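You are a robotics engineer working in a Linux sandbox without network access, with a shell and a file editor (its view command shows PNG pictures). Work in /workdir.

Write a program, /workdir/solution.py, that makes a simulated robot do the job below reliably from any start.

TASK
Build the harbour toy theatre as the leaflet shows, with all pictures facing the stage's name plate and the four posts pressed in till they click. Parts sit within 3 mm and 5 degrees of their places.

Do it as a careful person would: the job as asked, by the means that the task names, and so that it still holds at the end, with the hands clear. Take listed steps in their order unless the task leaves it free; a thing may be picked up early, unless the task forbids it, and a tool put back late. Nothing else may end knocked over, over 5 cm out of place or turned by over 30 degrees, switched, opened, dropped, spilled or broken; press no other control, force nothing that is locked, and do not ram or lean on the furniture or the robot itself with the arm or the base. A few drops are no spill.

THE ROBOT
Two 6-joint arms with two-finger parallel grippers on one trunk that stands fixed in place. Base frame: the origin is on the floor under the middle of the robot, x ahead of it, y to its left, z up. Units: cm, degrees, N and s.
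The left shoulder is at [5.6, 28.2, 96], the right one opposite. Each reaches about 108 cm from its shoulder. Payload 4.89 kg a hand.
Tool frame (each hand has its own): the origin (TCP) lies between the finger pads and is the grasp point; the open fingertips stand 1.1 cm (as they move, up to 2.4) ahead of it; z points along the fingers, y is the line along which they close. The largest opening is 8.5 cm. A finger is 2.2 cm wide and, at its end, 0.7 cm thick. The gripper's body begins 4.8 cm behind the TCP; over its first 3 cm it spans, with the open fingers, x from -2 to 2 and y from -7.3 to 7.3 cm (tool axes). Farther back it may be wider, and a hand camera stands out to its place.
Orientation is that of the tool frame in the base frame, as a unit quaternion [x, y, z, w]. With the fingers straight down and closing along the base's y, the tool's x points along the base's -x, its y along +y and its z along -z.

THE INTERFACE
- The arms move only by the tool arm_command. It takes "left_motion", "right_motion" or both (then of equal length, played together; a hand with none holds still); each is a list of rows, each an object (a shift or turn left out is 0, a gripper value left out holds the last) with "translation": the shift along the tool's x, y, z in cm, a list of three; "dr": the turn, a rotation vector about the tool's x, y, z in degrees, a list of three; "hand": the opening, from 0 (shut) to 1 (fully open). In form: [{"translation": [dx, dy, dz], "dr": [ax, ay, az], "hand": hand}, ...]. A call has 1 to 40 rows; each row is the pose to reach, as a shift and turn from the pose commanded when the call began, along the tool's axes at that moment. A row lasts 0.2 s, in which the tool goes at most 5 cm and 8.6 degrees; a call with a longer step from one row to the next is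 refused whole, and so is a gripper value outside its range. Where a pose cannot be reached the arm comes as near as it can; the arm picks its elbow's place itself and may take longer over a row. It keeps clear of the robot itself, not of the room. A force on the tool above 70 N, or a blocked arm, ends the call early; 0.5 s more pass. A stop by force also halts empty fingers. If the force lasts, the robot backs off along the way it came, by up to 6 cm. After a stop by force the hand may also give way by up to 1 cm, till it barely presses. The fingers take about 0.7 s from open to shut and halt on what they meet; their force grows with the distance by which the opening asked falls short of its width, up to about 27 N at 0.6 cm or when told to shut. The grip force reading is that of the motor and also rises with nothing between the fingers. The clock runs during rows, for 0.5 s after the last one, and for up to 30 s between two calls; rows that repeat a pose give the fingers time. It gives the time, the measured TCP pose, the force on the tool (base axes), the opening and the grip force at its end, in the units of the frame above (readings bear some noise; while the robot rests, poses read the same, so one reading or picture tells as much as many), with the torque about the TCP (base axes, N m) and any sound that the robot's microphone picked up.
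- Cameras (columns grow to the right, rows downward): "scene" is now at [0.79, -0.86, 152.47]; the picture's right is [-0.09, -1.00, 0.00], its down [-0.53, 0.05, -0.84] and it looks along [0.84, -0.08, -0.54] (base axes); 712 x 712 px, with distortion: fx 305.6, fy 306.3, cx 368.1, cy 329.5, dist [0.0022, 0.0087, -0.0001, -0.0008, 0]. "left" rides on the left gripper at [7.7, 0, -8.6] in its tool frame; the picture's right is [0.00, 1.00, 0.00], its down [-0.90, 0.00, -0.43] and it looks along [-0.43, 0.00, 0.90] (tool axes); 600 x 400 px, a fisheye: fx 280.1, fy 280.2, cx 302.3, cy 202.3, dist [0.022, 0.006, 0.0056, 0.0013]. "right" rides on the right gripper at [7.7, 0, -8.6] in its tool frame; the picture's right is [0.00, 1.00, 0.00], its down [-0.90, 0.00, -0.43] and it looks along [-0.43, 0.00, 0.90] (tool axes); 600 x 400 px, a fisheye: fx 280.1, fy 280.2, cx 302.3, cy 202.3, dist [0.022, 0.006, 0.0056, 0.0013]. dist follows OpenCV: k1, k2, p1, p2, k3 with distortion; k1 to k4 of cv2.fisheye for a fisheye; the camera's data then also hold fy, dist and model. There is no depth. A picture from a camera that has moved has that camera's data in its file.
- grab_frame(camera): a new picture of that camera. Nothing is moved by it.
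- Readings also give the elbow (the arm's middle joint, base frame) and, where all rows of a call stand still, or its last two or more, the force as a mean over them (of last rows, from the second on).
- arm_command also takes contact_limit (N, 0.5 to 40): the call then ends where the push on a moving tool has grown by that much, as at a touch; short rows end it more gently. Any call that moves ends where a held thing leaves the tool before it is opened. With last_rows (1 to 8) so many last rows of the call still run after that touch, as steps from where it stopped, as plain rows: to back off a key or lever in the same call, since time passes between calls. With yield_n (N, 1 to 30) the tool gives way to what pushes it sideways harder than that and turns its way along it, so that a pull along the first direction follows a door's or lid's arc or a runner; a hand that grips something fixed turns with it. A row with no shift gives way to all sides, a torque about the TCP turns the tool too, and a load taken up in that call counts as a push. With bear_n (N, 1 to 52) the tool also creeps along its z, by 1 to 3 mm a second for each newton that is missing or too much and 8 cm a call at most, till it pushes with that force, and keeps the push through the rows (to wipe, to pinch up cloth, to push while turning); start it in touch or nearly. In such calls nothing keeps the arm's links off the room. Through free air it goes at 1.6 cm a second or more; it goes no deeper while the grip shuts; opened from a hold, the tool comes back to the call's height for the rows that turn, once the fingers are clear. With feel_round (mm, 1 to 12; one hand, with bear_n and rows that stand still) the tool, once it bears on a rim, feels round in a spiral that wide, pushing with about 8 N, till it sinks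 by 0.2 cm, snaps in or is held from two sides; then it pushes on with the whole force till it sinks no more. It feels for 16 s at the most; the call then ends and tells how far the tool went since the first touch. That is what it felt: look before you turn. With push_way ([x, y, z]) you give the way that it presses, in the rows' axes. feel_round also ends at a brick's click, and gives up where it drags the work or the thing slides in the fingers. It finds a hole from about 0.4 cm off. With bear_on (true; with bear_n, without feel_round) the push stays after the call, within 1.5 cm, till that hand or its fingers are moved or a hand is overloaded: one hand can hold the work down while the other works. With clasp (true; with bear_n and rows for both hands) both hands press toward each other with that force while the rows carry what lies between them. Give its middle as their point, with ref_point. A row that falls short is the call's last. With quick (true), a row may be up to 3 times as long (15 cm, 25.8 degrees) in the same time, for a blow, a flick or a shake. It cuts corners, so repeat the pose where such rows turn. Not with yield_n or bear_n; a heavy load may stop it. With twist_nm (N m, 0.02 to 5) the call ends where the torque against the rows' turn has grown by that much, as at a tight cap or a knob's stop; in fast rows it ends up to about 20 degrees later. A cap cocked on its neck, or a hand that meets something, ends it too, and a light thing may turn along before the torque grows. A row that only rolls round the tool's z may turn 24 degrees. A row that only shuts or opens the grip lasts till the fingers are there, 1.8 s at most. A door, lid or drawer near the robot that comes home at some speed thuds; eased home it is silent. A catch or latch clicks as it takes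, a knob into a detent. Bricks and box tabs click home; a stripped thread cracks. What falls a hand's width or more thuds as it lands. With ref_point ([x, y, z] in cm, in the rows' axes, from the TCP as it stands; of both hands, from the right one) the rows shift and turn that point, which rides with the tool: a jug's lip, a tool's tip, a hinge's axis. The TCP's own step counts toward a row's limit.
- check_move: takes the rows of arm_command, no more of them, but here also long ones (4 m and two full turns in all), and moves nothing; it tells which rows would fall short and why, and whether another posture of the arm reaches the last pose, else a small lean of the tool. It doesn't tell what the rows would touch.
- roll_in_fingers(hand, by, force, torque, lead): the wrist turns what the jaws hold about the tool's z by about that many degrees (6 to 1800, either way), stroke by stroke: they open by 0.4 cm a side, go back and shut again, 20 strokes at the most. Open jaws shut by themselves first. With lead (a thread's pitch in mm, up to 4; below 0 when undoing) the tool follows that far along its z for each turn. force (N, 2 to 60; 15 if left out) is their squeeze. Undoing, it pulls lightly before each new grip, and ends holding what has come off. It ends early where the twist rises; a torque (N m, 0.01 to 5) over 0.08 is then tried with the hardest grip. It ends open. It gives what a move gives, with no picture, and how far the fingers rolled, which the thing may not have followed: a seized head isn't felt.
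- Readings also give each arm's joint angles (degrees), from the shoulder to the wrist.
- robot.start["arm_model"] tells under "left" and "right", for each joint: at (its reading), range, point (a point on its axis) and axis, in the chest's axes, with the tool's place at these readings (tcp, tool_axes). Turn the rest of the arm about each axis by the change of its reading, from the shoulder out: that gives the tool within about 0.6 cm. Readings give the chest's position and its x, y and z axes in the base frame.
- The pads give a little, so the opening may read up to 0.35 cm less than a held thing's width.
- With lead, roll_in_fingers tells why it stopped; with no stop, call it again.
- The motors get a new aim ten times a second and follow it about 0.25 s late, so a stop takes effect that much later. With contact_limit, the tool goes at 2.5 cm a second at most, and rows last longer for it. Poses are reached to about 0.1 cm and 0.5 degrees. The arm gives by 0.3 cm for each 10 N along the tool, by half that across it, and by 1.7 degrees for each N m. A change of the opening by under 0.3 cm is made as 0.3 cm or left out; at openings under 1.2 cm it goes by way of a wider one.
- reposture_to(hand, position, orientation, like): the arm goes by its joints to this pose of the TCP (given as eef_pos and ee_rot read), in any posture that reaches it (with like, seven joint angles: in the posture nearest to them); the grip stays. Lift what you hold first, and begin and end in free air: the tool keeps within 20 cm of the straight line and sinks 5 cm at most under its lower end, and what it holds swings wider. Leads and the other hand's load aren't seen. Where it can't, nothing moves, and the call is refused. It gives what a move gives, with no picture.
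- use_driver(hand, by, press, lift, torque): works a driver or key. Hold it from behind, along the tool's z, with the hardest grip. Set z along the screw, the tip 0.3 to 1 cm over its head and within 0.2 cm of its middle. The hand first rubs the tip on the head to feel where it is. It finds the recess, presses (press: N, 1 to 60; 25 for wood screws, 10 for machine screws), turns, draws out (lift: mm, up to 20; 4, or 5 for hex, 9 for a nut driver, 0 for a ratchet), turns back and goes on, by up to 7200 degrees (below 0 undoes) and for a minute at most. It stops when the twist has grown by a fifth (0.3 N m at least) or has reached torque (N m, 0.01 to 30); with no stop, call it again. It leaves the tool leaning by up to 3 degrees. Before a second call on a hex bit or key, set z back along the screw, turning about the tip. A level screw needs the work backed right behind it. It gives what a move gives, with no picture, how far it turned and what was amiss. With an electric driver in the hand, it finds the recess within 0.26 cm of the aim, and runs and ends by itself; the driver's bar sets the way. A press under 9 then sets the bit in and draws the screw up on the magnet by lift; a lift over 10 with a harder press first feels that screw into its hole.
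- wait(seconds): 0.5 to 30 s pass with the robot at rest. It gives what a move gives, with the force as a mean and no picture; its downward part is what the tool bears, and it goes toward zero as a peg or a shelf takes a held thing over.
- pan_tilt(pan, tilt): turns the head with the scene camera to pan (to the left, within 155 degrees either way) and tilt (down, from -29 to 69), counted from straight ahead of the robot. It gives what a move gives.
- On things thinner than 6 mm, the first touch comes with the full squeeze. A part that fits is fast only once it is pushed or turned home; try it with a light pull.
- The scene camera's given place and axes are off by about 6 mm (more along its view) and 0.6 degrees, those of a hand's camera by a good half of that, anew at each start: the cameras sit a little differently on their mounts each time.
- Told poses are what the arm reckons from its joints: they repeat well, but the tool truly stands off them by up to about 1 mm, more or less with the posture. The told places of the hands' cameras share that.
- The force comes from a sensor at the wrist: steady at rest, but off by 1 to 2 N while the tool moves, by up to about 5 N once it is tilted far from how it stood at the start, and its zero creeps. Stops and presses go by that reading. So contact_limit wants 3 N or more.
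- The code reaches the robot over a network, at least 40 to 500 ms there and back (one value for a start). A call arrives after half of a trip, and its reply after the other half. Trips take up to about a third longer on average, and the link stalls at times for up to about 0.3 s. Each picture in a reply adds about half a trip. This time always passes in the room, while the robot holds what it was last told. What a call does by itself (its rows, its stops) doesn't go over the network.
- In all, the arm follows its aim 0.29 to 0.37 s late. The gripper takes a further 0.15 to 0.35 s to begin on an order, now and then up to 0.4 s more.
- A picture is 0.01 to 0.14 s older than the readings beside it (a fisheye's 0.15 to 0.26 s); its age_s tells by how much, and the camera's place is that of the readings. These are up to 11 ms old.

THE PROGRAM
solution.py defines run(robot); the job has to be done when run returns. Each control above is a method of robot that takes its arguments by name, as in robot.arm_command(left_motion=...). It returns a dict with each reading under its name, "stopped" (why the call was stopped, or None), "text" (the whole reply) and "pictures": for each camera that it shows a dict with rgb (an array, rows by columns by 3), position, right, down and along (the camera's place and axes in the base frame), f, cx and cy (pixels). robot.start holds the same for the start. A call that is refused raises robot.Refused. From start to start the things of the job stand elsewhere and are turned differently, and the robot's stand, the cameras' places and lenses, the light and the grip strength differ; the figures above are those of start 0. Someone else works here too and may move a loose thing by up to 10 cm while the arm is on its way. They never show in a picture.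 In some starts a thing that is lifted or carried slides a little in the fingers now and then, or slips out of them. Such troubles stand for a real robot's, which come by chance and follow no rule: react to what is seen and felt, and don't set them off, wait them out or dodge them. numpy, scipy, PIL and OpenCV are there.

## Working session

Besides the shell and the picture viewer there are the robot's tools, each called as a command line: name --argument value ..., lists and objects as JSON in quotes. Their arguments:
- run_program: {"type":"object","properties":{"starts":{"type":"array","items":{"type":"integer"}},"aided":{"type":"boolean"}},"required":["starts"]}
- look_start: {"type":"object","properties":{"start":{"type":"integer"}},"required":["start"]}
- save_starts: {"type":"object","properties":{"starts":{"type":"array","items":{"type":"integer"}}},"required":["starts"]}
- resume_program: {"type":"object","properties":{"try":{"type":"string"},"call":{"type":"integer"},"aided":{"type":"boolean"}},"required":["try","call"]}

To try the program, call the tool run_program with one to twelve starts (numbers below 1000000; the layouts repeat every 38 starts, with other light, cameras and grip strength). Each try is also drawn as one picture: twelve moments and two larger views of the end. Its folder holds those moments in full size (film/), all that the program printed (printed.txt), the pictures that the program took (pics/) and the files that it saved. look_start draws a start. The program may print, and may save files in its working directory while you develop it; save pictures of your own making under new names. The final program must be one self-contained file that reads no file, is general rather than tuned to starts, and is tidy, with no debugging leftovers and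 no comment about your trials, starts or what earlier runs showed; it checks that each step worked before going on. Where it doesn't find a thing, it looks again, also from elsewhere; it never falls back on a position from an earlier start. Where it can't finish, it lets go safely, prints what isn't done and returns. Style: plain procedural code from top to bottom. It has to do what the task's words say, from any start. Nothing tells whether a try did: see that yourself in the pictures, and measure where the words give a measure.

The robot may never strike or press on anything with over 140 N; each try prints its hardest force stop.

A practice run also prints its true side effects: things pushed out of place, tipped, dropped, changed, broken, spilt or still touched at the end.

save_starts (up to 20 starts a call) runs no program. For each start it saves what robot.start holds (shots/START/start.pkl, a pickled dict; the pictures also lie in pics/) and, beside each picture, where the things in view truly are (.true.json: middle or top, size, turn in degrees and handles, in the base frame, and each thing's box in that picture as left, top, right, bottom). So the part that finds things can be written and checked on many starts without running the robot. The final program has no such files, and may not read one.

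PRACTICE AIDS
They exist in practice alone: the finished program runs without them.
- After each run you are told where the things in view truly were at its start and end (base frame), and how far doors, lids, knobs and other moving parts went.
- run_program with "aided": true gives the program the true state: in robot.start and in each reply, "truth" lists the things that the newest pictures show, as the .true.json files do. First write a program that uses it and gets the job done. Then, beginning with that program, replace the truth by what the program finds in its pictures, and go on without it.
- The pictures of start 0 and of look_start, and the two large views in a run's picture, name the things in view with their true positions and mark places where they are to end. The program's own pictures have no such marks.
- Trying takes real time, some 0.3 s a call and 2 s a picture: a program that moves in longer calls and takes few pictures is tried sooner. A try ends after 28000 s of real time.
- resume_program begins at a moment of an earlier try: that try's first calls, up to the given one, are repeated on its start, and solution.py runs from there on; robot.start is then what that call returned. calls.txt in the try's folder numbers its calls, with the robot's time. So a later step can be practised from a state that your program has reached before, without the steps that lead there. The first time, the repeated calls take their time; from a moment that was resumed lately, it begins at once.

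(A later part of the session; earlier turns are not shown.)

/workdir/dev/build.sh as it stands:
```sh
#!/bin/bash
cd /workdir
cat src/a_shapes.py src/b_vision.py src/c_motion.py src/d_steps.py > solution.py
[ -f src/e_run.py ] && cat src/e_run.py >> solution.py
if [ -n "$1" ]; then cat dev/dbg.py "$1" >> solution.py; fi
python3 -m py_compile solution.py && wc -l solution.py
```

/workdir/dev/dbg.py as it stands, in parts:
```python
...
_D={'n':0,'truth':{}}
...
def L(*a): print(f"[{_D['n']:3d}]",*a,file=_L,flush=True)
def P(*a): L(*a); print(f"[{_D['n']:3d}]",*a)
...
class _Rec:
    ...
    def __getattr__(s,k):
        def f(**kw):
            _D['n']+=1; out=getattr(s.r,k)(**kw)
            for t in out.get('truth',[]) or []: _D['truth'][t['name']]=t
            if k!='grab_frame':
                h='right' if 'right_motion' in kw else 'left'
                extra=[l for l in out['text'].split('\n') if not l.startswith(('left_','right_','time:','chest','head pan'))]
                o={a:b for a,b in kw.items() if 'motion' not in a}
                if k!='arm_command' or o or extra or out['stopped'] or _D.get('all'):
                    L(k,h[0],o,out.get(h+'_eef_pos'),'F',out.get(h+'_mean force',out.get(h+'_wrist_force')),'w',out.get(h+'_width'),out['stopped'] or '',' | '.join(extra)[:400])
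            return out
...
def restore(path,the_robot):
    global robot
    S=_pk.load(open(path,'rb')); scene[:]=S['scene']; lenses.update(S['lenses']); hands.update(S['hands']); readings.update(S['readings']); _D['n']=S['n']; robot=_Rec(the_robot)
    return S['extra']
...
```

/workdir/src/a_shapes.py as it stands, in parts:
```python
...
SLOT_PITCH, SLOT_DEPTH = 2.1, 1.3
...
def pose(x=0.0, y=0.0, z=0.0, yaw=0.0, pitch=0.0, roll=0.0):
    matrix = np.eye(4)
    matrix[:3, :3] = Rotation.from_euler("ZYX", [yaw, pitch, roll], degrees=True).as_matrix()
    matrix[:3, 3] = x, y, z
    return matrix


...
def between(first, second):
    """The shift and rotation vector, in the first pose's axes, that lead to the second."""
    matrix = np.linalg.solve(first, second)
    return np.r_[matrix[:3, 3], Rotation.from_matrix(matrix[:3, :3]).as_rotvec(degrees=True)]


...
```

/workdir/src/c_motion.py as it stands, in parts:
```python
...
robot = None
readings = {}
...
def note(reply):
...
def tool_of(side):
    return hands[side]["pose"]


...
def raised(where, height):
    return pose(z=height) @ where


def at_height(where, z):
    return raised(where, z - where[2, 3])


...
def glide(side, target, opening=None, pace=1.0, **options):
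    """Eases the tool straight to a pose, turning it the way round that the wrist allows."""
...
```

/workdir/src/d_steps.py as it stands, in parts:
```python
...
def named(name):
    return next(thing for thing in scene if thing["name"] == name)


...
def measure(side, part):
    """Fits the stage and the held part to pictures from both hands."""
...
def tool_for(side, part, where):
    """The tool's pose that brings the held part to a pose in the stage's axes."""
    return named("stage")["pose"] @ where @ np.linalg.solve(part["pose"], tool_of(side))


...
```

```bash
cd /workdir; cat runs/009_start0/log.txt | cut -c1-330; ls runs/009_start0; tail -5 runs/009_start0/calls.txt
```

```text
[  1] arm_command l {} [42.06, 55.96, 105.01] F [0.4, -0.35, -0.2] w 8.53  left joints allow a turn about the tool's z of: [130.0, -210.0]
[  2] arm_command r {} [41.97, -55.99, 104.97] F [0.47, 0.4, 0.17] w 8.53  right joints allow a turn about the tool's z of: [210.0, -130.0]
[  3] pan_tilt l {'pan': 0, 'tilt': 42} [42.06, 55.96, 105.01] F [0.6, -0.4, -0.5] w 8.53  
[  4] search ('holder', 0.78, array([ 87.25,  30.  ,  74.  , -73.39,   0.  ,   0.  ]))
[  4] search ('tray', 0.84, array([ 87.5, -33.5,  74. , -90. ,   0. ,   0. ]))
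[  4] search ('stage', 0.65, array([80.75,  1.75, 76.  , -8.15,  0.  ,  0.  ]))
[  5] arm_command r {} [85.4, -33.73, 97.0] F [-0.34, 0.17, 0.49] w 8.53  right joints allow a turn about the tool's z of: [180.0, -160.0]
[  6] align ([6], [('tray', array([ 86.29, -33.52,  74.4 , -89.42,   0.06,   0.04]))], array([0.66]))
[  6] search ('tray', 0.8, array([ 86.3 , -33.5 ,  74.  , -89.64,   0.  ,   0.  ]))
[  6] align ([6], [('tray', array([ 86.29, -33.52,  74.38, -89.41,   0.05,   0.07]))], array([0.68]))
[  7] arm_command r {} [42.08, -56.2, 104.9] F [0.14, 0.56, 0.36] w 8.53  right joints allow a turn about the tool's z of: [210.0, -130.0]
[  8] arm_command l {} [85.12, 30.33, 97.03] F [-0.2, 0.08, 0.27] w 8.53  left joints allow a turn about the tool's z of: [160.0, -180.0]
[  9] align ([9], [('holder', array([ 87.47,  29.44,  73.71, -72.97,  -0.01,   0.  ]))], array([0.08]))
[  9] search ('holder', 0.74, array([ 86.13,  29.04,  74.  , -72.87,   0.  ,   0.  ]))
[  9] align ([9], [('holder', array([ 86.09,  28.96,  73.97, -73.83,   0.07,  -0.05]))], array([0.53]))
[ 10] arm_command l {} [78.74, 2.81, 98.55] F [0.15, 0.37, -0.04] w 8.53  left joints allow a turn about the tool's z of: [160.0, -180.0]
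[ 11] align ([11], [('stage', array([79.73,  1.23, 75.84, -8.52, -0.08,  0.03]))], array([0.96]))
[ 11] search ('stage', 0.93, array([79.63,  1.3 , 76.  , -8.76,  0.  ,  0.  ]))
[ 11] align ([11], [('stage', array([79.73,  1.23, 75.84, -8.52, -0.08,  0.03]))], array([0.96]))
[ 11] work_spot [64. -3.]
[ 12] arm_command l {} [77.74, 0.78, 97.03] F [-0.22, 0.41, 0.37] w 8.53  left joints allow a turn about the tool's z of: [160.0, -180.0]
[ 13] arm_command l {} [77.85, 0.69, 81.14] F [-0.05, -0.28, 0.48] w 8.53  left joints allow a turn about the tool's z of: [160.0, -180.0]
[ 14] align ([14], [('stage', array([79.68,  1.2 , 75.82, -8.47, -0.1 ,  0.11]))], array([0.95]))
[ 14] search ('stage', 0.93, array([79.59,  1.25, 76.  , -8.52,  0.  ,  0.  ]))
[ 14] align ([14], [('stage', array([79.68,  1.2 , 75.82, -8.47, -0.1 ,  0.11]))], array([0.95]))
[ 15] arm_command l {'contact_limit': 8} [77.76, 0.66, 77.06] F [0.2, 1.0, 2.1] w 8.53 stopped in row 4 (left hand): the force on the tool changed by as much as was asked; the commanded pose now lies on the row's line, as far along as the tool got left joints allow a turn about the tool's z of: [160.0, -180.0] | stopped in row 4
[ 16] arm_command l {} [62.39, -3.5, 77.03] F [4.5, 0.4, 7.7] w 8.6  left joints allow a turn about the tool's z of: [170.0, -170.0]
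[ 17] arm_command l {} [62.16, -3.49, 81.68] F [0.05, 0.08, 0.1] w 8.53  left joints allow a turn about the tool's z of: [170.0, -170.0]
[ 18] arm_command l {} [62.19, -3.5, 97.02] F [-0.12, 0.2, -0.27] w 8.53  left joints allow a turn about the tool's z of: [170.0, -170.0]
[ 19] arm_command l {} [62.65, -1.6, 98.44] F [-0.1, 0.05, 0.17] w 8.53  left joints allow a turn about the tool's z of: [160.0, -180.0]
[ 20] align ([20], [('stage', array([64.73, -2.12, 75.84, -8.55, -0.03, -0.02]))], array([0.72]))
[ 20] search ('stage', 0.96, array([66.08, -2.31, 76.  , -8.47,  0.  ,  0.  ]))
[ 20] align ([20], [('stage', array([66.23, -2.34, 75.87, -8.55, -0.09,  0.02]))], array([0.95]))
[ 20] work_spot [64. -3.]
[ 21] arm_command l {} [64.52, -1.07, 98.42] F [0.0, -0.08, 0.26] w 8.53  left joints allow a turn about the tool's z of: [160.0, -180.0]
[ 22] align ([22], [('stage', array([66.22, -2.34, 75.88, -8.55, -0.09,  0.03]))], array([0.95]))
[ 22] search ('stage', 0.95, array([66.08, -2.32, 76.  , -8.55,  0.  ,  0.  ]))
[ 22] align ([22], [('stage', array([66.22, -2.34, 75.88, -8.55, -0.09,  0.03]))], array([0.95]))
[ 23] arm_command l {} [65.63, -4.79, 96.83] F [0.15, 0.38, 0.24] w 8.53  left joints allow a turn about the tool's z of: [90.0, -250.0]
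[ 25] arm_command l {} [65.8, -3.91, 96.08] F [-0.1, -0.16, 0.62] w 8.53  left joints allow a turn about the tool's z of: [100.0, -240.0]
[ 27] arm_command l {} [65.55, 1.53, 96.49] F [0.3, 0.15, -0.35] w 8.53  left joints allow a turn about the tool's z of: [110.0, -230.0]
[ 29] arm_command l {} [61.46, -13.01, 96.0] F [-0.27, 0.22, 0.77] w 8.53  left joints allow a turn about the tool's z of: [200.0, -140.0]
[ 31] arm_command l {} [56.22, 1.32, 96.67] F [0.03, -0.02, -0.04] w 8.53  left joints allow a turn about the tool's z of: [180.0, -160.0]
[ 33] arm_command l {} [69.45, 8.92, 96.09] F [0.34, 0.17, -0.61] w 8.53  left joints allow a turn about the tool's z of: [160.0, -190.0]
[ 35] arm_command l {} [63.28, -4.88, 96.45] F [-0.11, 0.08, 0.35] w 8.53  left joints allow a turn about the tool's z of: [250.0, -100.0]
[ 37] arm_command l {} [66.83, -0.92, 96.0] F [0.19, 0.05, -0.06] w 8.53  left joints allow a turn about the tool's z of: [250.0, -90.0]
[ 39] arm_command l {} [67.29, -0.1, 96.89] F [-0.1, 0.11, 0.2] w 8.53  left joints allow a turn about the tool's z of: [260.0, -80.0]
[ 40] align ([24, 26, 28, 30, 32, 34, 36, 38, 40], [('stage', array([66.05, -2.3 , 75.92, -8.53, -0.1 ,  0.01]))], array([0.96]))
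[ 41] arm_command l {} [42.15, 56.09, 104.91] F [-0.07, -0.11, 0.16] w 8.53  left joints allow a turn about the tool's z of: [130.0, -210.0]
[ 42] arm_command r {} [64.25, -3.45, 98.51] F [0.51, -0.55, 0.96] w 8.53  right joints allow a turn about the tool's z of: [180.0, -160.0]
[ 43] align ([43], [('stage', array([65.87, -2.39, 76.15, -8.03, -0.1 , -0.03]))], array([0.92]))
[ 43] search ('stage', 0.93, array([65.88, -2.43, 76.  , -7.92,  0.  ,  0.  ]))
[ 43] align ([43], [('stage', array([65.87, -2.39, 76.15, -8.03, -0.1 , -0.03]))], array([0.92]))
[ 44] arm_command r {} [67.1, -4.82, 96.14] F [0.21, -0.09, 0.04] w 8.53  right joints allow a turn about the tool's z of: [90.0, -260.0]
[ 46] arm_command r {} [66.48, -3.89, 96.33] F [0.68, -0.68, 1.2] w 8.53  right joints allow a turn about the tool's z of: [90.0, -250.0]
[ 48] arm_command r {} [62.92, 0.19, 96.73] F [0.05, 0.96, 0.47] w 8.53  right joints allow a turn about the tool's z of: [100.0, -240.0]
[ 50] arm_command r {} [69.02, -13.6, 96.27] F [0.47, -1.51, 1.28] w 8.53  right joints allow a turn about the tool's z of: [190.0, -150.0]
[ 52] arm_command r {} [56.46, -5.91, 96.16] F [0.64, 0.04, 1.18] w 8.53  right joints allow a turn about the tool's z of: [170.0, -170.0]
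[ 54] arm_command r {} [61.19, 8.23, 96.33] F [-0.38, 1.11, -0.26] w 8.53  right joints allow a turn about the tool's z of: [150.0, -200.0]
[ 56] arm_command r {} [65.24, -6.2, 96.72] F [0.8, -0.13, 1.01] w 8.53  right joints allow a turn about the tool's z of: [240.0, -100.0]
[ 58] arm_command r {} [65.48, -0.87, 96.35] F [0.34, 0.24, 0.27] w 8.53  right joints allow a turn about the tool's z of: [240.0, -100.0]
[ 60] arm_command r {} [65.18, 0.2, 96.03] F [0.93, -0.26, 0.34] w 8.53  right joints allow a turn about the tool's z of: [250.0, -90.0]
[ 61] align ([45, 47, 49, 51, 53, 55, 57, 59, 61], [('stage', array([66.03, -2.33, 75.88, -8.41, -0.12, -0.03]))], array([0.94]))
[ 61] plate_evidence (24, -1, 0.0)
[ 61] plate_evidence (24, 1, 0.0)
[ 61] plate_evidence (26, -1, 0.0)
[ 61] plate_evidence (26, 1, 0.0)
[ 61] plate_evidence (28, -1, 0.0)
[ 61] plate_evidence (28, 1, 0.0)
[ 61] plate_evidence (30, -1, -0.43)
[ 61] plate_evidence (30, 1, 0.0)
[ 61] plate_evidence (32, -1, 0.0)
[ 61] plate_evidence (32, 1, 0.0)
[ 61] plate_evidence (34, -1, 0.0)
[ 61] plate_evidence (34, 1, 0.07)
[ 61] plate_evidence (36, -1, 0.0)
[ 61] plate_evidence (36, 1, 0.0)
[ 61] plate_evidence (38, -1, 0.0)
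[ 61] plate_evidence (38, 1, 0.0)
[ 61] plate_evidence (40, -1, 0.0)
[ 61] plate_evidence (40, 1, 0.0)
[ 61] plate_evidence (45, -1, 0.0)
[ 61] plate_evidence (45, 1, 0.0)
[ 61] plate_evidence (47, -1, 0.0)
[ 61] plate_evidence (47, 1, 0.0)
[ 61] plate_evidence (49, -1, 0.0)
[ 61] plate_evidence (49, 1, 0.0)
[ 61] plate_evidence (51, -1, -0.33)
[ 61] plate_evidence (51, 1, 0.0)
[ 61] plate_evidence (53, -1, 0.0)
[ 61] plate_evidence (53, 1, 0.0)
[ 61] plate_evidence (55, -1, 0.0)
[ 61] plate_evidence (55, 1, 0.0)
[ 61] plate_evidence (57, -1, -0.22)
[ 61] plate_evidence (57, 1, 0.0)
[ 61] plate_evidence (59, -1, 0.0)
[ 61] plate_evidence (59, 1, 0.0)
[ 61] plate_evidence (61, -1, 0.0)
[ 61] plate_evidence (61, 1, 0.0)
[ 62] arm_command r {} [65.16, 0.2, 97.05] F [0.36, 0.13, -0.12] w 8.53  right joints allow a turn about the tool's z of: [250.0, -90.0]
[ 63] arm_command r {} [42.0, -55.99, 104.98] F [0.72, 0.38, 0.92] w 8.53  right joints allow a turn about the tool's z of: [210.0, -130.0]
[ 63] lens [ 0.03  0.04 -0.29 -0.23 -0.08 -0.1   0.54  0.1   2.07 -0.35] [ 0.03  0.07  0.2  -0.11 -0.34  0.3   0.47 -0.7   1.25 -0.24]
[ 63] stage [ 66.03  -2.33  75.88 171.59   0.12   0.03]
[ 63] CHECKPOINT cal time 161.6 cpu 8
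[ 64] arm_command l {} [79.84, 31.51, 97.07] F [-0.41, 0.33, 0.12] w 1.53  left joints allow a turn about the tool's z of: [280.0, -70.0]
[ 65] align ([65], [('holder', array([ 85.92,  28.95,  74.08, -73.77,  -0.09,   0.02]))], array([0.61]))
[ 65] search ('holder', 0.78, array([ 85.9 ,  29.06,  74.  , -73.83,   0.  ,   0.  ]))
[ 65] align ([65], [('holder', array([ 85.92,  28.95,  74.08, -73.77,  -0.09,   0.02]))], array([0.61]))
[ 65] align ([65], [('low wave', array([ 80.82,  27.5 ,  74.68, -74.17,  -0.09,   0.44]))], array([0.2]))
[ 66] arm_command l {'contact_limit': 10} [79.68, 31.5, 83.01] F [-0.31, 0.22, 0.91] w 1.53  left joints allow a turn about the tool's z of: [270.0, -70.0]
[ 67] align ([67], [('holder', array([ 85.88,  28.94,  74.11, -73.67,  -0.25,   0.1 ]))], array([0.5]))
[ 67] search ('holder', 0.81, array([ 85.88,  29.09,  74.  , -73.77,   0.  ,   0.  ]))
[ 67] align ([67], [('holder', array([ 85.88,  28.94,  74.11, -73.67,  -0.25,   0.1 ]))], array([0.5]))
[ 67] align ([67], [('low wave', array([ 80.79,  27.52,  74.7 , -74.43,  -0.24,   0.71]))], array([0.32]))
[ 68] arm_command l {} [79.6, 31.52, 82.55] F [0.07, 0.15, 0.51] w 1.53  left joints allow a turn about the tool's z of: [270.0, -70.0]
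[ 69] arm_command l {'contact_limit': 8} [79.54, 31.59, 80.12] F [0.14, 0.23, 0.73] w 1.53  left joints allow a turn about the tool's z of: [270.0, -70.0]
[ 70] arm_command l {} [79.55, 31.59, 80.13] F [0.51, 0.41, 0.65] w 0.41  left joints allow a turn about the tool's z of: [270.0, -70.0]
[ 71] arm_command r {} [66.1, -15.6, 100.69] F [0.34, -0.62, 1.49] w 8.53  right joints allow a turn about the tool's z of: [250.0, -100.0]
[ 72] arm_command l {} [79.58, 31.57, 82.1] F [-0.17, 0.07, 0.29] w 0.41  left joints allow a turn about the tool's z of: [270.0, -70.0]
[ 73] arm_command l {} [79.59, 31.6, 88.49] F [-0.39, -0.03, -0.27] w 0.41  left joints allow a turn about the tool's z of: [270.0, -70.0]
[ 74] arm_command l {} [68.02, 28.32, 88.45] F [-0.26, 0.13, 0.11] w 0.41  left joints allow a turn about the tool's z of: [280.0, -70.0]
[ 75] arm_command l {} [70.84, 2.25, 88.48] F [0.01, 0.44, 0.3] w 0.41  left joints allow a turn about the tool's z of: [180.0, -160.0]
[ 77] align ([76, 77], [('stage', array([ 66.04,  -2.3 ,  75.93, 171.5 ,   0.18,  -0.12]))], array([0.94]))
[ 77] search ('stage', 0.82, array([ 66.18,  -2.35,  76.  , 171.59,   0.  ,   0.  ]))
[ 77] align ([76, 77], [('stage', array([ 66.04,  -2.3 ,  75.93, 171.5 ,   0.18,  -0.12]))], array([0.94]))
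[ 77] align ([76, 77], [('low wave', array([ 66.68,   2.84,  82.96, 171.66,   0.58,   0.2 ]))], array([0.82]))
[ 77] search ('low wave', 0.92, array([ 66.61,   2.85,  82.86, 171.63,   0.57,   0.21]))
[ 77] align ([76, 77], [('low wave', array([ 66.67,   2.84,  82.94, 171.66,   0.58,   0.2 ]))], array([0.82]))
[ 77] align ([76, 77], [('stage', array([ 66.04,  -2.3 ,  75.94, 171.5 ,   0.24,  -0.17])), ('low wave', array([ 66.63,   2.84,  82.93, 171.67,   0.51,   0.18]))], array([0.94, 0.81]))
[ 78] arm_command l {} [71.05, 2.26, 82.19] F [0.08, -0.03, 0.22] w 0.41  left joints allow a turn about the tool's z of: [180.0, -160.0]
[ 80] align ([79, 80], [('stage', array([ 66.07,  -2.31,  75.97, 171.53,   0.15,  -0.1 ]))], array([0.92]))
[ 80] search ('stage', 0.8, array([ 66.19,  -2.32,  76.  , 171.5 ,   0.  ,   0.  ]))
[ 80] align ([79, 80], [('stage', array([ 66.08,  -2.32,  75.97, 171.52,   0.15,  -0.1 ]))], array([0.91]))
[ 80] align ([79, 80], [('low wave', array([ 66.85,   2.9 ,  76.77, 171.17,   0.37,   0.2 ]))], array([0.77]))
[ 80] search ('low wave', 0.82, array([ 66.79,   2.91,  76.65, 171.05,   0.39,   0.22]))
[ 80] align ([79, 80], [('low wave', array([ 66.84,   2.9 ,  76.77, 171.17,   0.38,   0.2 ]))], array([0.77]))
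[ 80] align ([79, 80], [('stage', array([ 66.07,  -2.31,  75.98, 171.54,   0.19,  -0.15])), ('low wave', array([ 66.85,   2.9 ,  76.75, 171.2 ,   0.33,   0.17]))], array([0.92, 0.77]))
[ 80] hover [-0.   -0.02  2.05  0.33  0.14 -0.34] inhand [ 0.06  0.    0.01 -0.05  0.2   0.15]
[ 80] CHECKPOINT hover time 207.7 cpu 12
calls.txt
ck
film
film.png
log.txt
pics
printed.txt
solution.py
v
76 203.6 s grab_frame
77 204.1 s grab_frame
78 207.7 s arm_command
79 208.1 s grab_frame
80 208.6 s grab_frame
```

View /workdir/runs/009_start2/film.png

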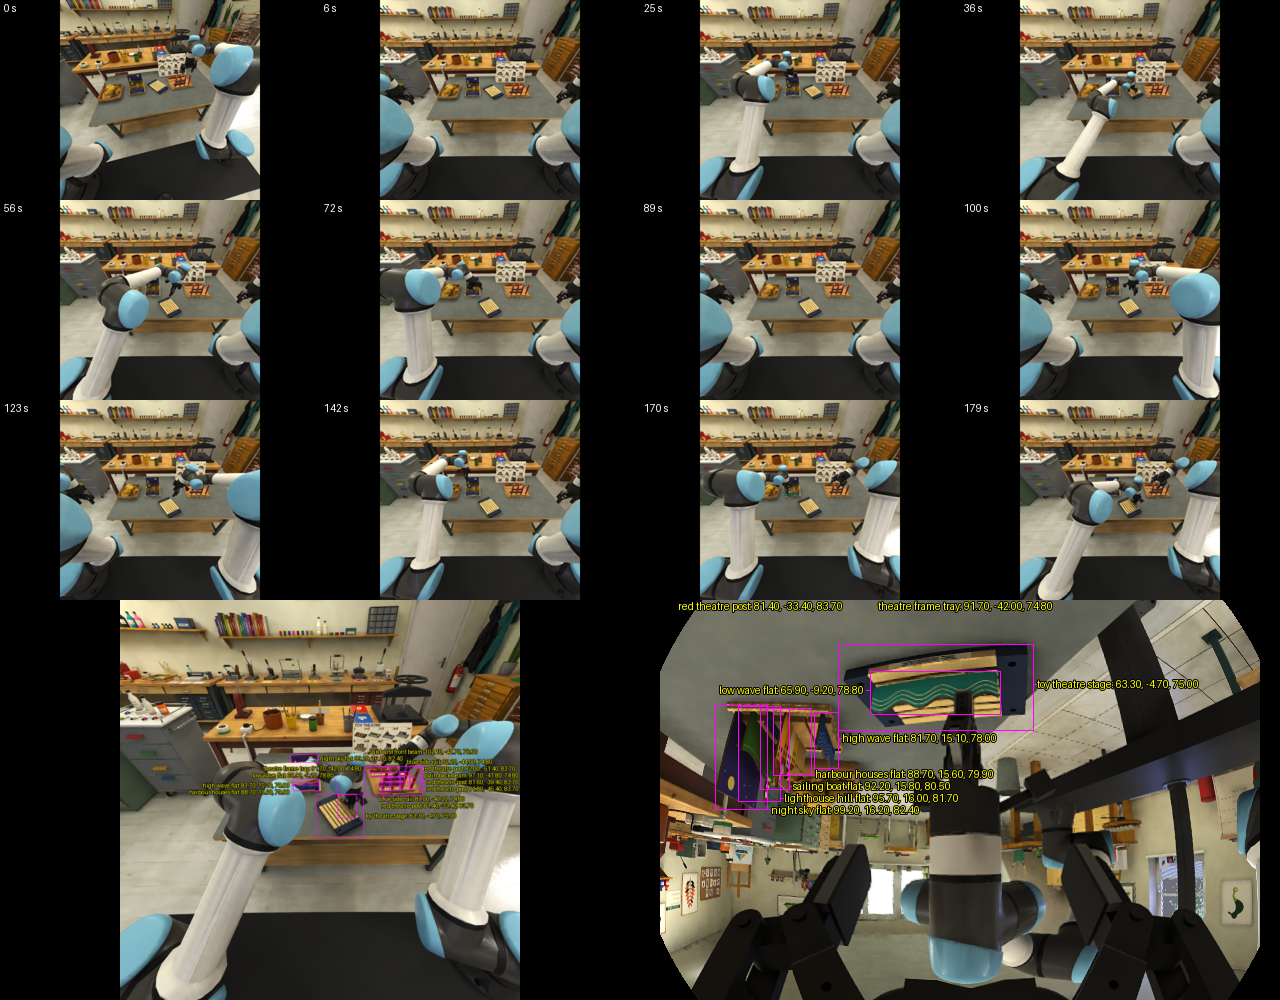

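```bash
cd /workdir; python3 - <<'E'
s=open('dev/dbg.py').read()
s=s.replace("('left_','right_','time:','chest','head pan')","('left_','right_','time:','chest','head pan','left joints allow','right joints allow','stopped in')").replace("out['stopped'] or ''","(out['stopped'] or '')[:75]")
open('dev/dbg.py','w').write(s)
E
cat > dev/x2.py <<'E'
def run(r):
    restore('/workdir/runs/009_start0/ck/080_hover.pkl',r); _D['all']=1
    try:
        flat=named('low wave'); st=named('stage'); seat=pose(0,-2.5*SLOT_PITCH,-SLOT_DEPTH)
        err=lambda: between(st['pose']@seat,flat['pose']).round(3).tolist()
        def go(w,**k):
            glide('left',tool_for('left',flat,w),**k); P('  go',err(),readings['left_mean force'],readings['left_torque'],bool(readings['stopped']))
        for i in range(3): go(at_height(seat,.3))
        measure('left',flat); P('meas',err())
        for i in range(2): go(at_height(seat,.3))
        for dy in (0,.03,.06,.1,-.03,-.06,-.1):
            w=pose(y=dy)@seat; P('dy',dy)
            for i in range(2): go(at_height(w,.3))
            go(at_height(w,-.6),pace=.05,contact_limit=4)
            note(robot.wait(seconds=.5)); P('  rest',err(),readings['left_mean force'])
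            glide('left',raised(tool_of('left'),.3+SLOT_DEPTH-err()[2]+.1),pace=.2)
        measure('left',flat); P('meas',err())
    except Exception: P(_tb.format_exc())
E
dev/build.sh dev/x2.py
```

```text
986 solution.py
```

resume_program --try "009_start0" --call 80

```text
start 0: the program ran to its end; ended at 288 s after 44 calls; force stops 0; side effects: theatre surf is still touched; picture: runs/010_start0/film.png
truly, at the start (base frame, cm): toy theatre stage middle [79.5, 1.3, 75.0], turned 172.0 degrees; low wave flat middle [80.9, 27.5, 76.8], turned -74.0 degrees; sailing boat flat middle [87.6, 29.4, 80.5], turned -74.0 degrees; high wave flat middle [77.5, 26.5, 78.0], turned -74.0 degrees; harbour houses flat middle [84.2, 28.5, 79.9], turned -74.0 degrees; lighthouse hill flat middle [91.0, 30.4, 81.7], turned -74.0 degrees; night sky flat middle [94.3, 31.4, 82.4], turned -74.0 degrees; blue side rail middle [81.9, -31.5, 74.8], turned -91.0 degrees; blue side rail middle [86.9, -35.5, 74.8], turned -89.0 degrees; plain back beam middle [91.9, -33.5, 74.8], turned -90.0 degrees; sunburst front beam middle [96.9, -33.5, 76.6], turned -90.0 degrees; red theatre post middle [76.5, -24.5, 83.7], turned -90.0 degrees; red theatre post middle [76.5, -30.5, 83.7], turned -90.0 degrees; red theatre post middle [76.5, -36.5, 83.7], turned -90.0 degrees; red theatre post middle [76.5, -42.5, 83.7], turned -90.0 degrees; scenery holder middle [85.9, 28.9, 74.9], turned -74.0 degrees
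truly, at the end (base frame, cm): toy theatre stage middle [65.9, -2.3, 75.0], turned 171.0 degrees; low wave flat middle [66.8, 2.9, 78.7], turned 171.0 degrees; sailing boat flat middle [87.6, 29.4, 80.5], turned -74.0 degrees; high wave flat middle [77.5, 26.5, 78.0], turned -74.0 degrees; harbour houses flat middle [84.2, 28.5, 79.9], turned -74.0 degrees; lighthouse hill flat middle [91.0, 30.4, 81.7], turned -74.0 degrees; night sky flat middle [94.3, 31.4, 82.4], turned -74.0 degrees; blue side rail middle [81.9, -31.5, 74.8], turned -91.0 degrees; blue side rail middle [86.9, -35.5, 74.8], turned -89.0 degrees; plain back beam middle [91.9, -33.5, 74.8], turned -90.0 degrees; sunburst front beam middle [96.9, -33.5, 76.6], turned -90.0 degrees; red theatre post middle [76.5, -24.5, 83.7], turned -90.0 degrees; red theatre post middle [76.5, -30.5, 83.7], turned -90.0 degrees; red theatre post middle [76.5, -36.5, 83.7], turned -90.0 degrees; red theatre post middle [76.5, -42.5, 83.7], turned -90.0 degrees; scenery holder middle [85.9, 28.9, 74.9], turned -74.0 degrees
86, 0.054, -0.073] [0.56, 0.36, 0.88]
[ 92] dy 0.03
[ 93]   go [0.015, 0.076, 1.602, 0.077, 0.168, -0.073] [-0.12, -0.02, -0.14] [-0.06, -0.03, -0.01] False
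[ 94]   go [0.072, 0.042, 1.644, 0.231, -0.396, 0.499] [-0.18, -0.31, 0.17] [-0.02, 0.0, -0.01] False
[ 95]   go [0.015, 0.016, 1.202, 0.077, 0.168, -0.073] [-0.18, -0.31, 0.17] [0.0, -0.02, -0.02] True
[ 96]   rest [0.015, 0.015, 1.222, 0.077, 0.168, -0.073] [0.0, -0.14, 0.33]
[ 97] dy 0.06
[ 98]   go [-0.032, -0.036, 1.565, -0.38, 0.136, -0.075] [-0.28, -0.1, 0.12] [0.01, -0.07, -0.02] False
[ 99]   go [0.022, 0.134, 1.604, 0.233, -0.395, -0.073] [-0.22, -0.05, 0.06] [-0.02, -0.03, -0.02] False
[100]   go [-0.013, 0.028, 0.83, -0.021, -0.069, 0.041] [2.41, 0.19, 2.35] [-0.02, -0.03, 0.0] True
[101]   rest [-0.033, 0.025, 0.86, -0.021, -0.069, 0.041] [-0.1, 0.08, 0.37]
[102] dy 0.1
[103]   go [-0.025, 0.156, 1.62, -0.021, -0.069, 0.041] [-0.14, 0.23, 0.15] [-0.06, -0.04, -0.01] False
[104]   go [-0.034, 0.014, 1.61, -0.021, -0.069, 0.041] [-0.31, 0.22, 0.26] [-0.05, -0.07, 0.01] False
[105]   go [0.027, 0.104, 0.778, -0.013, -0.183, 0.041] [0.77, 0.73, 1.83] [-0.05, 0.02, -0.01] False
[106]   rest [0.027, 0.104, 0.778, -0.013, -0.183, 0.041] [1.31, 0.73, 2.09]
[107] dy -0.03
[108]   go [-0.021, -0.005, 1.65, -0.021, -0.069, 0.041] [-0.45, 0.14, 0.19] [-0.01, -0.1, -0.02] False
[109]   go [-0.021, -0.005, 1.65, -0.021, -0.069, 0.041] [-0.38, 0.02, 0.22] [-0.04, -0.09, -0.02] False
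[110]   go [0.018, 0.004, 0.645, -0.16, 0.266, 0.041] [1.68, 0.12, 2.14] [-0.06, 0.07, 0.02] True
[111]   rest [0.017, 0.006, 0.606, -0.054, 0.389, 0.041] [0.32, 0.25, 1.2]
[112] dy -0.06
[113]   go [0.09, -0.05, 1.615, 0.118, -0.403, 0.041] [-0.56, -0.1, 0.45] [-0.01, -0.13, -0.02] False
[114]   go [-0.061, -0.081, 1.591, -0.029, 0.046, 0.041] [-0.26, -0.13, 0.18] [-0.02, -0.08, -0.02] False
[115]   go [-0.078, -0.032, 1.281, -0.029, 0.046, 0.041] [-0.26, -0.13, 0.18] [-0.04, -0.09, 0.0] True
[116]   rest [-0.079, -0.022, 1.301, -0.029, 0.046, 0.041] [-0.52, 0.05, 0.03]
[117] dy -0.1
[118]   go [0.037, -0.127, 1.551, -0.029, 0.046, 0.041] [-0.18, -0.04, 0.51] [0.0, -0.06, -0.04] False
[119]   go [0.037, -0.127, 1.551, -0.029, 0.046, 0.041] [-0.14, -0.04, 0.52] [-0.03, -0.04, -0.04] False
[120]   go [-0.12, -0.114, 1.304, 0.061, 0.397, -0.073] [-0.14, -0.04, 0.52] [-0.04, -0.07, -0.02] True
[121]   rest [-0.069, -0.071, 1.366, 0.216, -0.167, 0.042] [-0.43, 0.05, 0.01]
[124] meas [-0.093, -0.071, 1.836, 0.252, -1.917, -0.149]
```

```bash
cd /workdir; grep -v "search\|align" runs/010_start0/log.txt | cut -c1-230
```

```text
[ 81] arm_command l {} [71.02, 2.22, 81.71] F [-0.19, -0.14, 0.22] w 0.41  
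[ 81]   go [0.026, -0.001, 1.576, -0.359, 0.089, 0.233] [-0.19, -0.14, 0.22] [0.01, -0.04, 0.01] False
[ 82] arm_command l {} [71.03, 2.22, 81.72] F [-0.2, -0.09, 0.22] w 0.41  
[ 82]   go [0.016, -0.003, 1.586, -0.359, 0.089, 0.233] [-0.2, -0.09, 0.22] [0.01, -0.07, 0.01] False
[ 83] arm_command l {} [71.04, 2.23, 81.71] F [-0.01, 0.07, 0.12] w 0.41  
[ 83]   go [0.046, 0.011, 1.607, 0.362, -0.317, -0.337] [-0.01, 0.07, 0.12] [0.0, -0.04, 0.01] False
[ 85] meas [0.007, -0.047, 1.594, 0.339, -0.273, -0.187]
[ 86] arm_command l {} [71.04, 2.16, 81.84] F [-0.03, 0.28, 0.28] w 0.41  
[ 86]   go [-0.058, 0.008, 1.683, 0.184, 0.291, -0.187] [-0.03, 0.28, 0.28] [-0.05, -0.05, 0.01] False
[ 87] arm_command l {} [71.06, 2.16, 81.7] F [-0.29, -0.11, 0.47] w 0.41  
[ 87]   go [-0.019, 0.008, 1.588, -0.235, -0.314, 0.383] [-0.29, -0.11, 0.47] [0.0, -0.05, 0.01] False
[ 87] dy 0
[ 88] arm_command l {} [71.06, 2.17, 81.71] F [-0.27, -0.03, 0.31] w 0.41  
[ 88]   go [-0.076, -0.005, 1.552, 0.184, 0.291, -0.187] [-0.27, -0.03, 0.31] [0.0, -0.07, 0.01] False
[ 89] arm_command l {} [70.93, 2.15, 81.8] F [-0.14, 0.01, -0.18] w 0.41  
[ 89]   go [0.107, 0.002, 1.689, -0.233, -0.313, -0.074] [-0.14, 0.01, -0.18] [-0.02, 0.0, 0.01] False
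[ 90] arm_command l {'contact_limit': 4} [71.0, 2.18, 81.08] F [1.2, 0.9, 0.2] w 0.41 stopped in row 8 (left hand): the force on the tool changed by as much as w 
[ 90]   go [0.053, 0.008, 0.974, 0.233, -0.395, -0.073] [-0.14, 0.01, -0.18] [-0.06, -0.07, 0.03] True
[ 91] wait l {'seconds': 0.5} [70.99, 2.18, 81.13] F [0.56, 0.36, 0.88] w 0.41  
[ 91]   rest [0.02, -0.005, 0.99, 0.086, 0.054, -0.073] [0.56, 0.36, 0.88]
[ 92] arm_command l {} [70.99, 2.21, 81.75] F [-0.12, 0.01, -0.31] w 0.41  
[ 92] dy 0.03
[ 93] arm_command l {} [70.97, 2.1, 81.75] F [-0.12, -0.02, -0.14] w 0.41  
[ 93]   go [0.015, 0.076, 1.602, 0.077, 0.168, -0.073] [-0.12, -0.02, -0.14] [-0.06, -0.03, -0.01] False
[ 94] arm_command l {} [70.98, 2.19, 81.75] F [-0.18, -0.31, 0.17] w 0.41  
[ 94]   go [0.072, 0.042, 1.644, 0.231, -0.396, 0.499] [-0.18, -0.31, 0.17] [-0.02, 0.0, -0.01] False
[ 95] arm_command l {'contact_limit': 4} [70.98, 2.16, 81.35] F [-0.1, -0.2, 0.1] w 0.41 stopped in row 6 (left hand): the force on the tool changed by as much as w 
[ 95]   go [0.015, 0.016, 1.202, 0.077, 0.168, -0.073] [-0.18, -0.31, 0.17] [0.0, -0.02, -0.02] True
[ 96] wait l {'seconds': 0.5} [70.98, 2.16, 81.37] F [0.0, -0.14, 0.33] w 0.41  
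[ 96]   rest [0.015, 0.015, 1.222, 0.077, 0.168, -0.073] [0.0, -0.14, 0.33]
[ 97] arm_command l {} [71.0, 2.14, 81.89] F [-0.24, -0.04, -0.06] w 0.41  
[ 97] dy 0.06
[ 98] arm_command l {} [71.03, 2.16, 81.71] F [-0.28, -0.1, 0.12] w 0.41  
[ 98]   go [-0.032, -0.036, 1.565, -0.38, 0.136, -0.075] [-0.28, -0.1, 0.12] [0.01, -0.07, -0.02] False
[ 99] arm_command l {} [71.01, 2.05, 81.71] F [-0.22, -0.05, 0.06] w 0.41  
[ 99]   go [0.022, 0.134, 1.604, 0.233, -0.395, -0.073] [-0.22, -0.05, 0.06] [-0.02, -0.03, -0.02] False
[100] arm_command l {'contact_limit': 4} [71.03, 2.14, 80.96] F [2.41, 0.19, 2.35] w 0.41 stopped in row 9 (left hand): the force on the tool changed by as much as w 
[100]   go [-0.013, 0.028, 0.83, -0.021, -0.069, 0.041] [2.41, 0.19, 2.35] [-0.02, -0.03, 0.0] True
[101] wait l {'seconds': 0.5} [71.05, 2.14, 80.99] F [-0.1, 0.08, 0.37] w 0.41  
[101]   rest [-0.033, 0.025, 0.86, -0.021, -0.069, 0.041] [-0.1, 0.08, 0.37]
[102] arm_command l {} [71.04, 2.13, 81.86] F [-0.22, 0.4, 0.06] w 0.41  
[102] dy 0.1
[103] arm_command l {} [71.02, 2.01, 81.75] F [-0.14, 0.23, 0.15] w 0.41  
[103]   go [-0.025, 0.156, 1.62, -0.021, -0.069, 0.041] [-0.14, 0.23, 0.15] [-0.06, -0.04, -0.01] False
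[104] arm_command l {} [71.05, 2.15, 81.74] F [-0.31, 0.22, 0.26] w 0.41  
[104]   go [-0.034, 0.014, 1.61, -0.021, -0.069, 0.041] [-0.31, 0.22, 0.26] [-0.05, -0.07, 0.01] False
[105] arm_command l {'contact_limit': 4} [70.99, 2.07, 80.9] F [0.77, 0.73, 1.83] w 0.41  
[105]   go [0.027, 0.104, 0.778, -0.013, -0.183, 0.041] [0.77, 0.73, 1.83] [-0.05, 0.02, -0.01] False
[106] wait l {'seconds': 0.5} [70.99, 2.07, 80.9] F [1.31, 0.73, 2.09] w 0.41  
[106]   rest [0.027, 0.104, 0.778, -0.013, -0.183, 0.041] [1.31, 0.73, 2.09]
[107] arm_command l {} [70.93, 2.1, 81.71] F [-0.45, 0.23, 0.08] w 0.41  
[107] dy -0.03
[108] arm_command l {} [71.04, 2.17, 81.78] F [-0.45, 0.14, 0.19] w 0.41  
[108]   go [-0.021, -0.005, 1.65, -0.021, -0.069, 0.041] [-0.45, 0.14, 0.19] [-0.01, -0.1, -0.02] False
[109] arm_command l {} [71.04, 2.17, 81.78] F [-0.38, 0.02, 0.22] w 0.41  
[109]   go [-0.021, -0.005, 1.65, -0.021, -0.069, 0.041] [-0.38, 0.02, 0.22] [-0.04, -0.09, -0.02] False
[110] arm_command l {'contact_limit': 4} [70.97, 2.16, 80.8] F [1.68, 0.12, 2.14] w 0.41 stopped in row 10 (left hand): the force on the tool changed by as much as  
[110]   go [0.018, 0.004, 0.645, -0.16, 0.266, 0.041] [1.68, 0.12, 2.14] [-0.06, 0.07, 0.02] True
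[111] wait l {'seconds': 0.5} [70.96, 2.17, 80.77] F [0.32, 0.25, 1.2] w 0.41  
[111]   rest [0.017, 0.006, 0.606, -0.054, 0.389, 0.041] [0.32, 0.25, 1.2]
[112] arm_command l {} [70.97, 2.14, 81.91] F [-0.25, -0.05, 0.04] w 0.41  
[112] dy -0.06
[113] arm_command l {} [70.97, 2.24, 81.72] F [-0.56, -0.1, 0.45] w 0.41  
[113]   go [0.09, -0.05, 1.615, 0.118, -0.403, 0.041] [-0.56, -0.1, 0.45] [-0.01, -0.13, -0.02] False
[114] arm_command l {} [71.08, 2.24, 81.73] F [-0.26, -0.13, 0.18] w 0.41  
[114]   go [-0.061, -0.081, 1.591, -0.029, 0.046, 0.041] [-0.26, -0.13, 0.18] [-0.02, -0.08, -0.02] False
[115] arm_command l {'contact_limit': 4} [71.09, 2.19, 81.42] F [-0.5, 0.1, 0.1] w 0.41 stopped in row 5 (left hand): the force on the tool changed by as much as w 
[115]   go [-0.078, -0.032, 1.281, -0.029, 0.046, 0.041] [-0.26, -0.13, 0.18] [-0.04, -0.09, 0.0] True
[116] wait l {'seconds': 0.5} [71.09, 2.18, 81.44] F [-0.52, 0.05, 0.03] w 0.41  
[116]   rest [-0.079, -0.022, 1.301, -0.029, 0.046, 0.041] [-0.52, 0.05, 0.03]
[117] arm_command l {} [71.08, 2.2, 81.94] F [-0.5, 0.04, 0.1] w 0.41  
[117] dy -0.1
[118] arm_command l {} [70.99, 2.3, 81.69] F [-0.18, -0.04, 0.51] w 0.41  
[118]   go [0.037, -0.127, 1.551, -0.029, 0.046, 0.041] [-0.18, -0.04, 0.51] [0.0, -0.06, -0.04] False
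[119] arm_command l {} [70.99, 2.3, 81.69] F [-0.14, -0.04, 0.52] w 0.41  
[119]   go [0.037, -0.127, 1.551, -0.029, 0.046, 0.041] [-0.14, -0.04, 0.52] [-0.03, -0.04, -0.04] False
[120] arm_command l {'contact_limit': 4} [71.11, 2.27, 81.47] F [-0.3, 0.1, 0.3] w 0.41 stopped in row 6 (left hand): the force on the tool changed by as much as w 
[120]   go [-0.12, -0.114, 1.304, 0.061, 0.397, -0.073] [-0.14, -0.04, 0.52] [-0.04, -0.07, -0.02] True
[121] wait l {'seconds': 0.5} [71.11, 2.25, 81.49] F [-0.43, 0.05, 0.01] w 0.41  
[121]   rest [-0.069, -0.071, 1.366, 0.216, -0.167, 0.042] [-0.43, 0.05, 0.01]
[122] arm_command l {} [71.11, 2.25, 81.86] F [-0.36, 0.03, -0.02] w 0.41  
[124] meas [-0.093, -0.071, 1.836, 0.252, -1.917, -0.149]
```

```bash
cd /workdir; cat > dev/x2.py <<'E'
def run(r):
    restore('/workdir/runs/009_start0/ck/080_hover.pkl',r)
    try:
        note(robot.arm_command(left_motion=[{'translation':[0,0,-3]}]*3))
        for k,d in enumerate(([.025,0,0,0,0,0],[0,.025,0,0,0,0],[0,0,.025,0,0,0],[0,0,0,.12,0,0],[0,0,0,0,.12,0],[0,0,0,0,0,.12])):
            T0=tool_of('left')
            for i in range(12):
                note(robot.arm_command(left_motion=[{'translation':d[:3],'dr':d[3:]}]*2))
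                L(k,i,between(T0,tool_of('left')),readings['left_eef_pos'],readings['left_ee_rot'],Rotation.from_quat(readings['left_ee_rot']).as_rotvec().round(4).tolist(),readings['left_joint angles'])
    except Exception: P(_tb.format_exc())
E
dev/build.sh dev/x2.py
```

```text
978 solution.py
```

resume_program --try "009_start0" --call 80

```text
start 0: the program ran to its end; ended at 315 s after 73 calls; force stops 0; side effects: theatre surf is still touched; picture: runs/011_start0/film.png
truly, at the start (base frame, cm): toy theatre stage middle [79.5, 1.3, 75.0], turned 172.0 degrees; low wave flat middle [80.9, 27.5, 76.8], turned -74.0 degrees; sailing boat flat middle [87.6, 29.4, 80.5], turned -74.0 degrees; high wave flat middle [77.5, 26.5, 78.0], turned -74.0 degrees; harbour houses flat middle [84.2, 28.5, 79.9], turned -74.0 degrees; lighthouse hill flat middle [91.0, 30.4, 81.7], turned -74.0 degrees; night sky flat middle [94.3, 31.4, 82.4], turned -74.0 degrees; blue side rail middle [81.9, -31.5, 74.8], turned -91.0 degrees; blue side rail middle [86.9, -35.5, 74.8], turned -89.0 degrees; plain back beam middle [91.9, -33.5, 74.8], turned -90.0 degrees; sunburst front beam middle [96.9, -33.5, 76.6], turned -90.0 degrees; red theatre post middle [76.5, -24.5, 83.7], turned -90.0 degrees; red theatre post middle [76.5, -30.5, 83.7], turned -90.0 degrees; red theatre post middle [76.5, -36.5, 83.7], turned -90.0 degrees; red theatre post middle [76.5, -42.5, 83.7], turned -90.0 degrees; scenery holder middle [85.9, 28.9, 74.9], turned -74.0 degrees
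truly, at the end (base frame, cm): toy theatre stage middle [66.0, -2.3, 75.0], turned 171.0 degrees; low wave flat middle [66.5, 3.2, 81.7], turned 170.0 degrees; sailing boat flat middle [87.6, 29.4, 80.5], turned -74.0 degrees; high wave flat middle [77.5, 26.5, 78.0], turned -74.0 degrees; harbour houses flat middle [84.2, 28.5, 79.9], turned -74.0 degrees; lighthouse hill flat middle [91.0, 30.4, 81.7], turned -74.0 degrees; night sky flat middle [94.3, 31.4, 82.4], turned -74.0 degrees; blue side rail middle [81.9, -31.5, 74.8], turned -91.0 degrees; blue side rail middle [86.9, -35.5, 74.8], turned -89.0 degrees; plain back beam middle [91.9, -33.5, 74.8], turned -90.0 degrees; sunburst front beam middle [96.9, -33.5, 76.6], turned -90.0 degrees; red theatre post middle [76.5, -24.5, 83.7], turned -90.0 degrees; red theatre post middle [76.5, -30.5, 83.7], turned -90.0 degrees; red theatre post middle [76.5, -36.5, 83.7], turned -90.0 degrees; red theatre post middle [76.5, -42.5, 83.7], turned -90.0 degrees; scenery holder middle [85.9, 28.9, 74.9], turned -74.0 degrees
```

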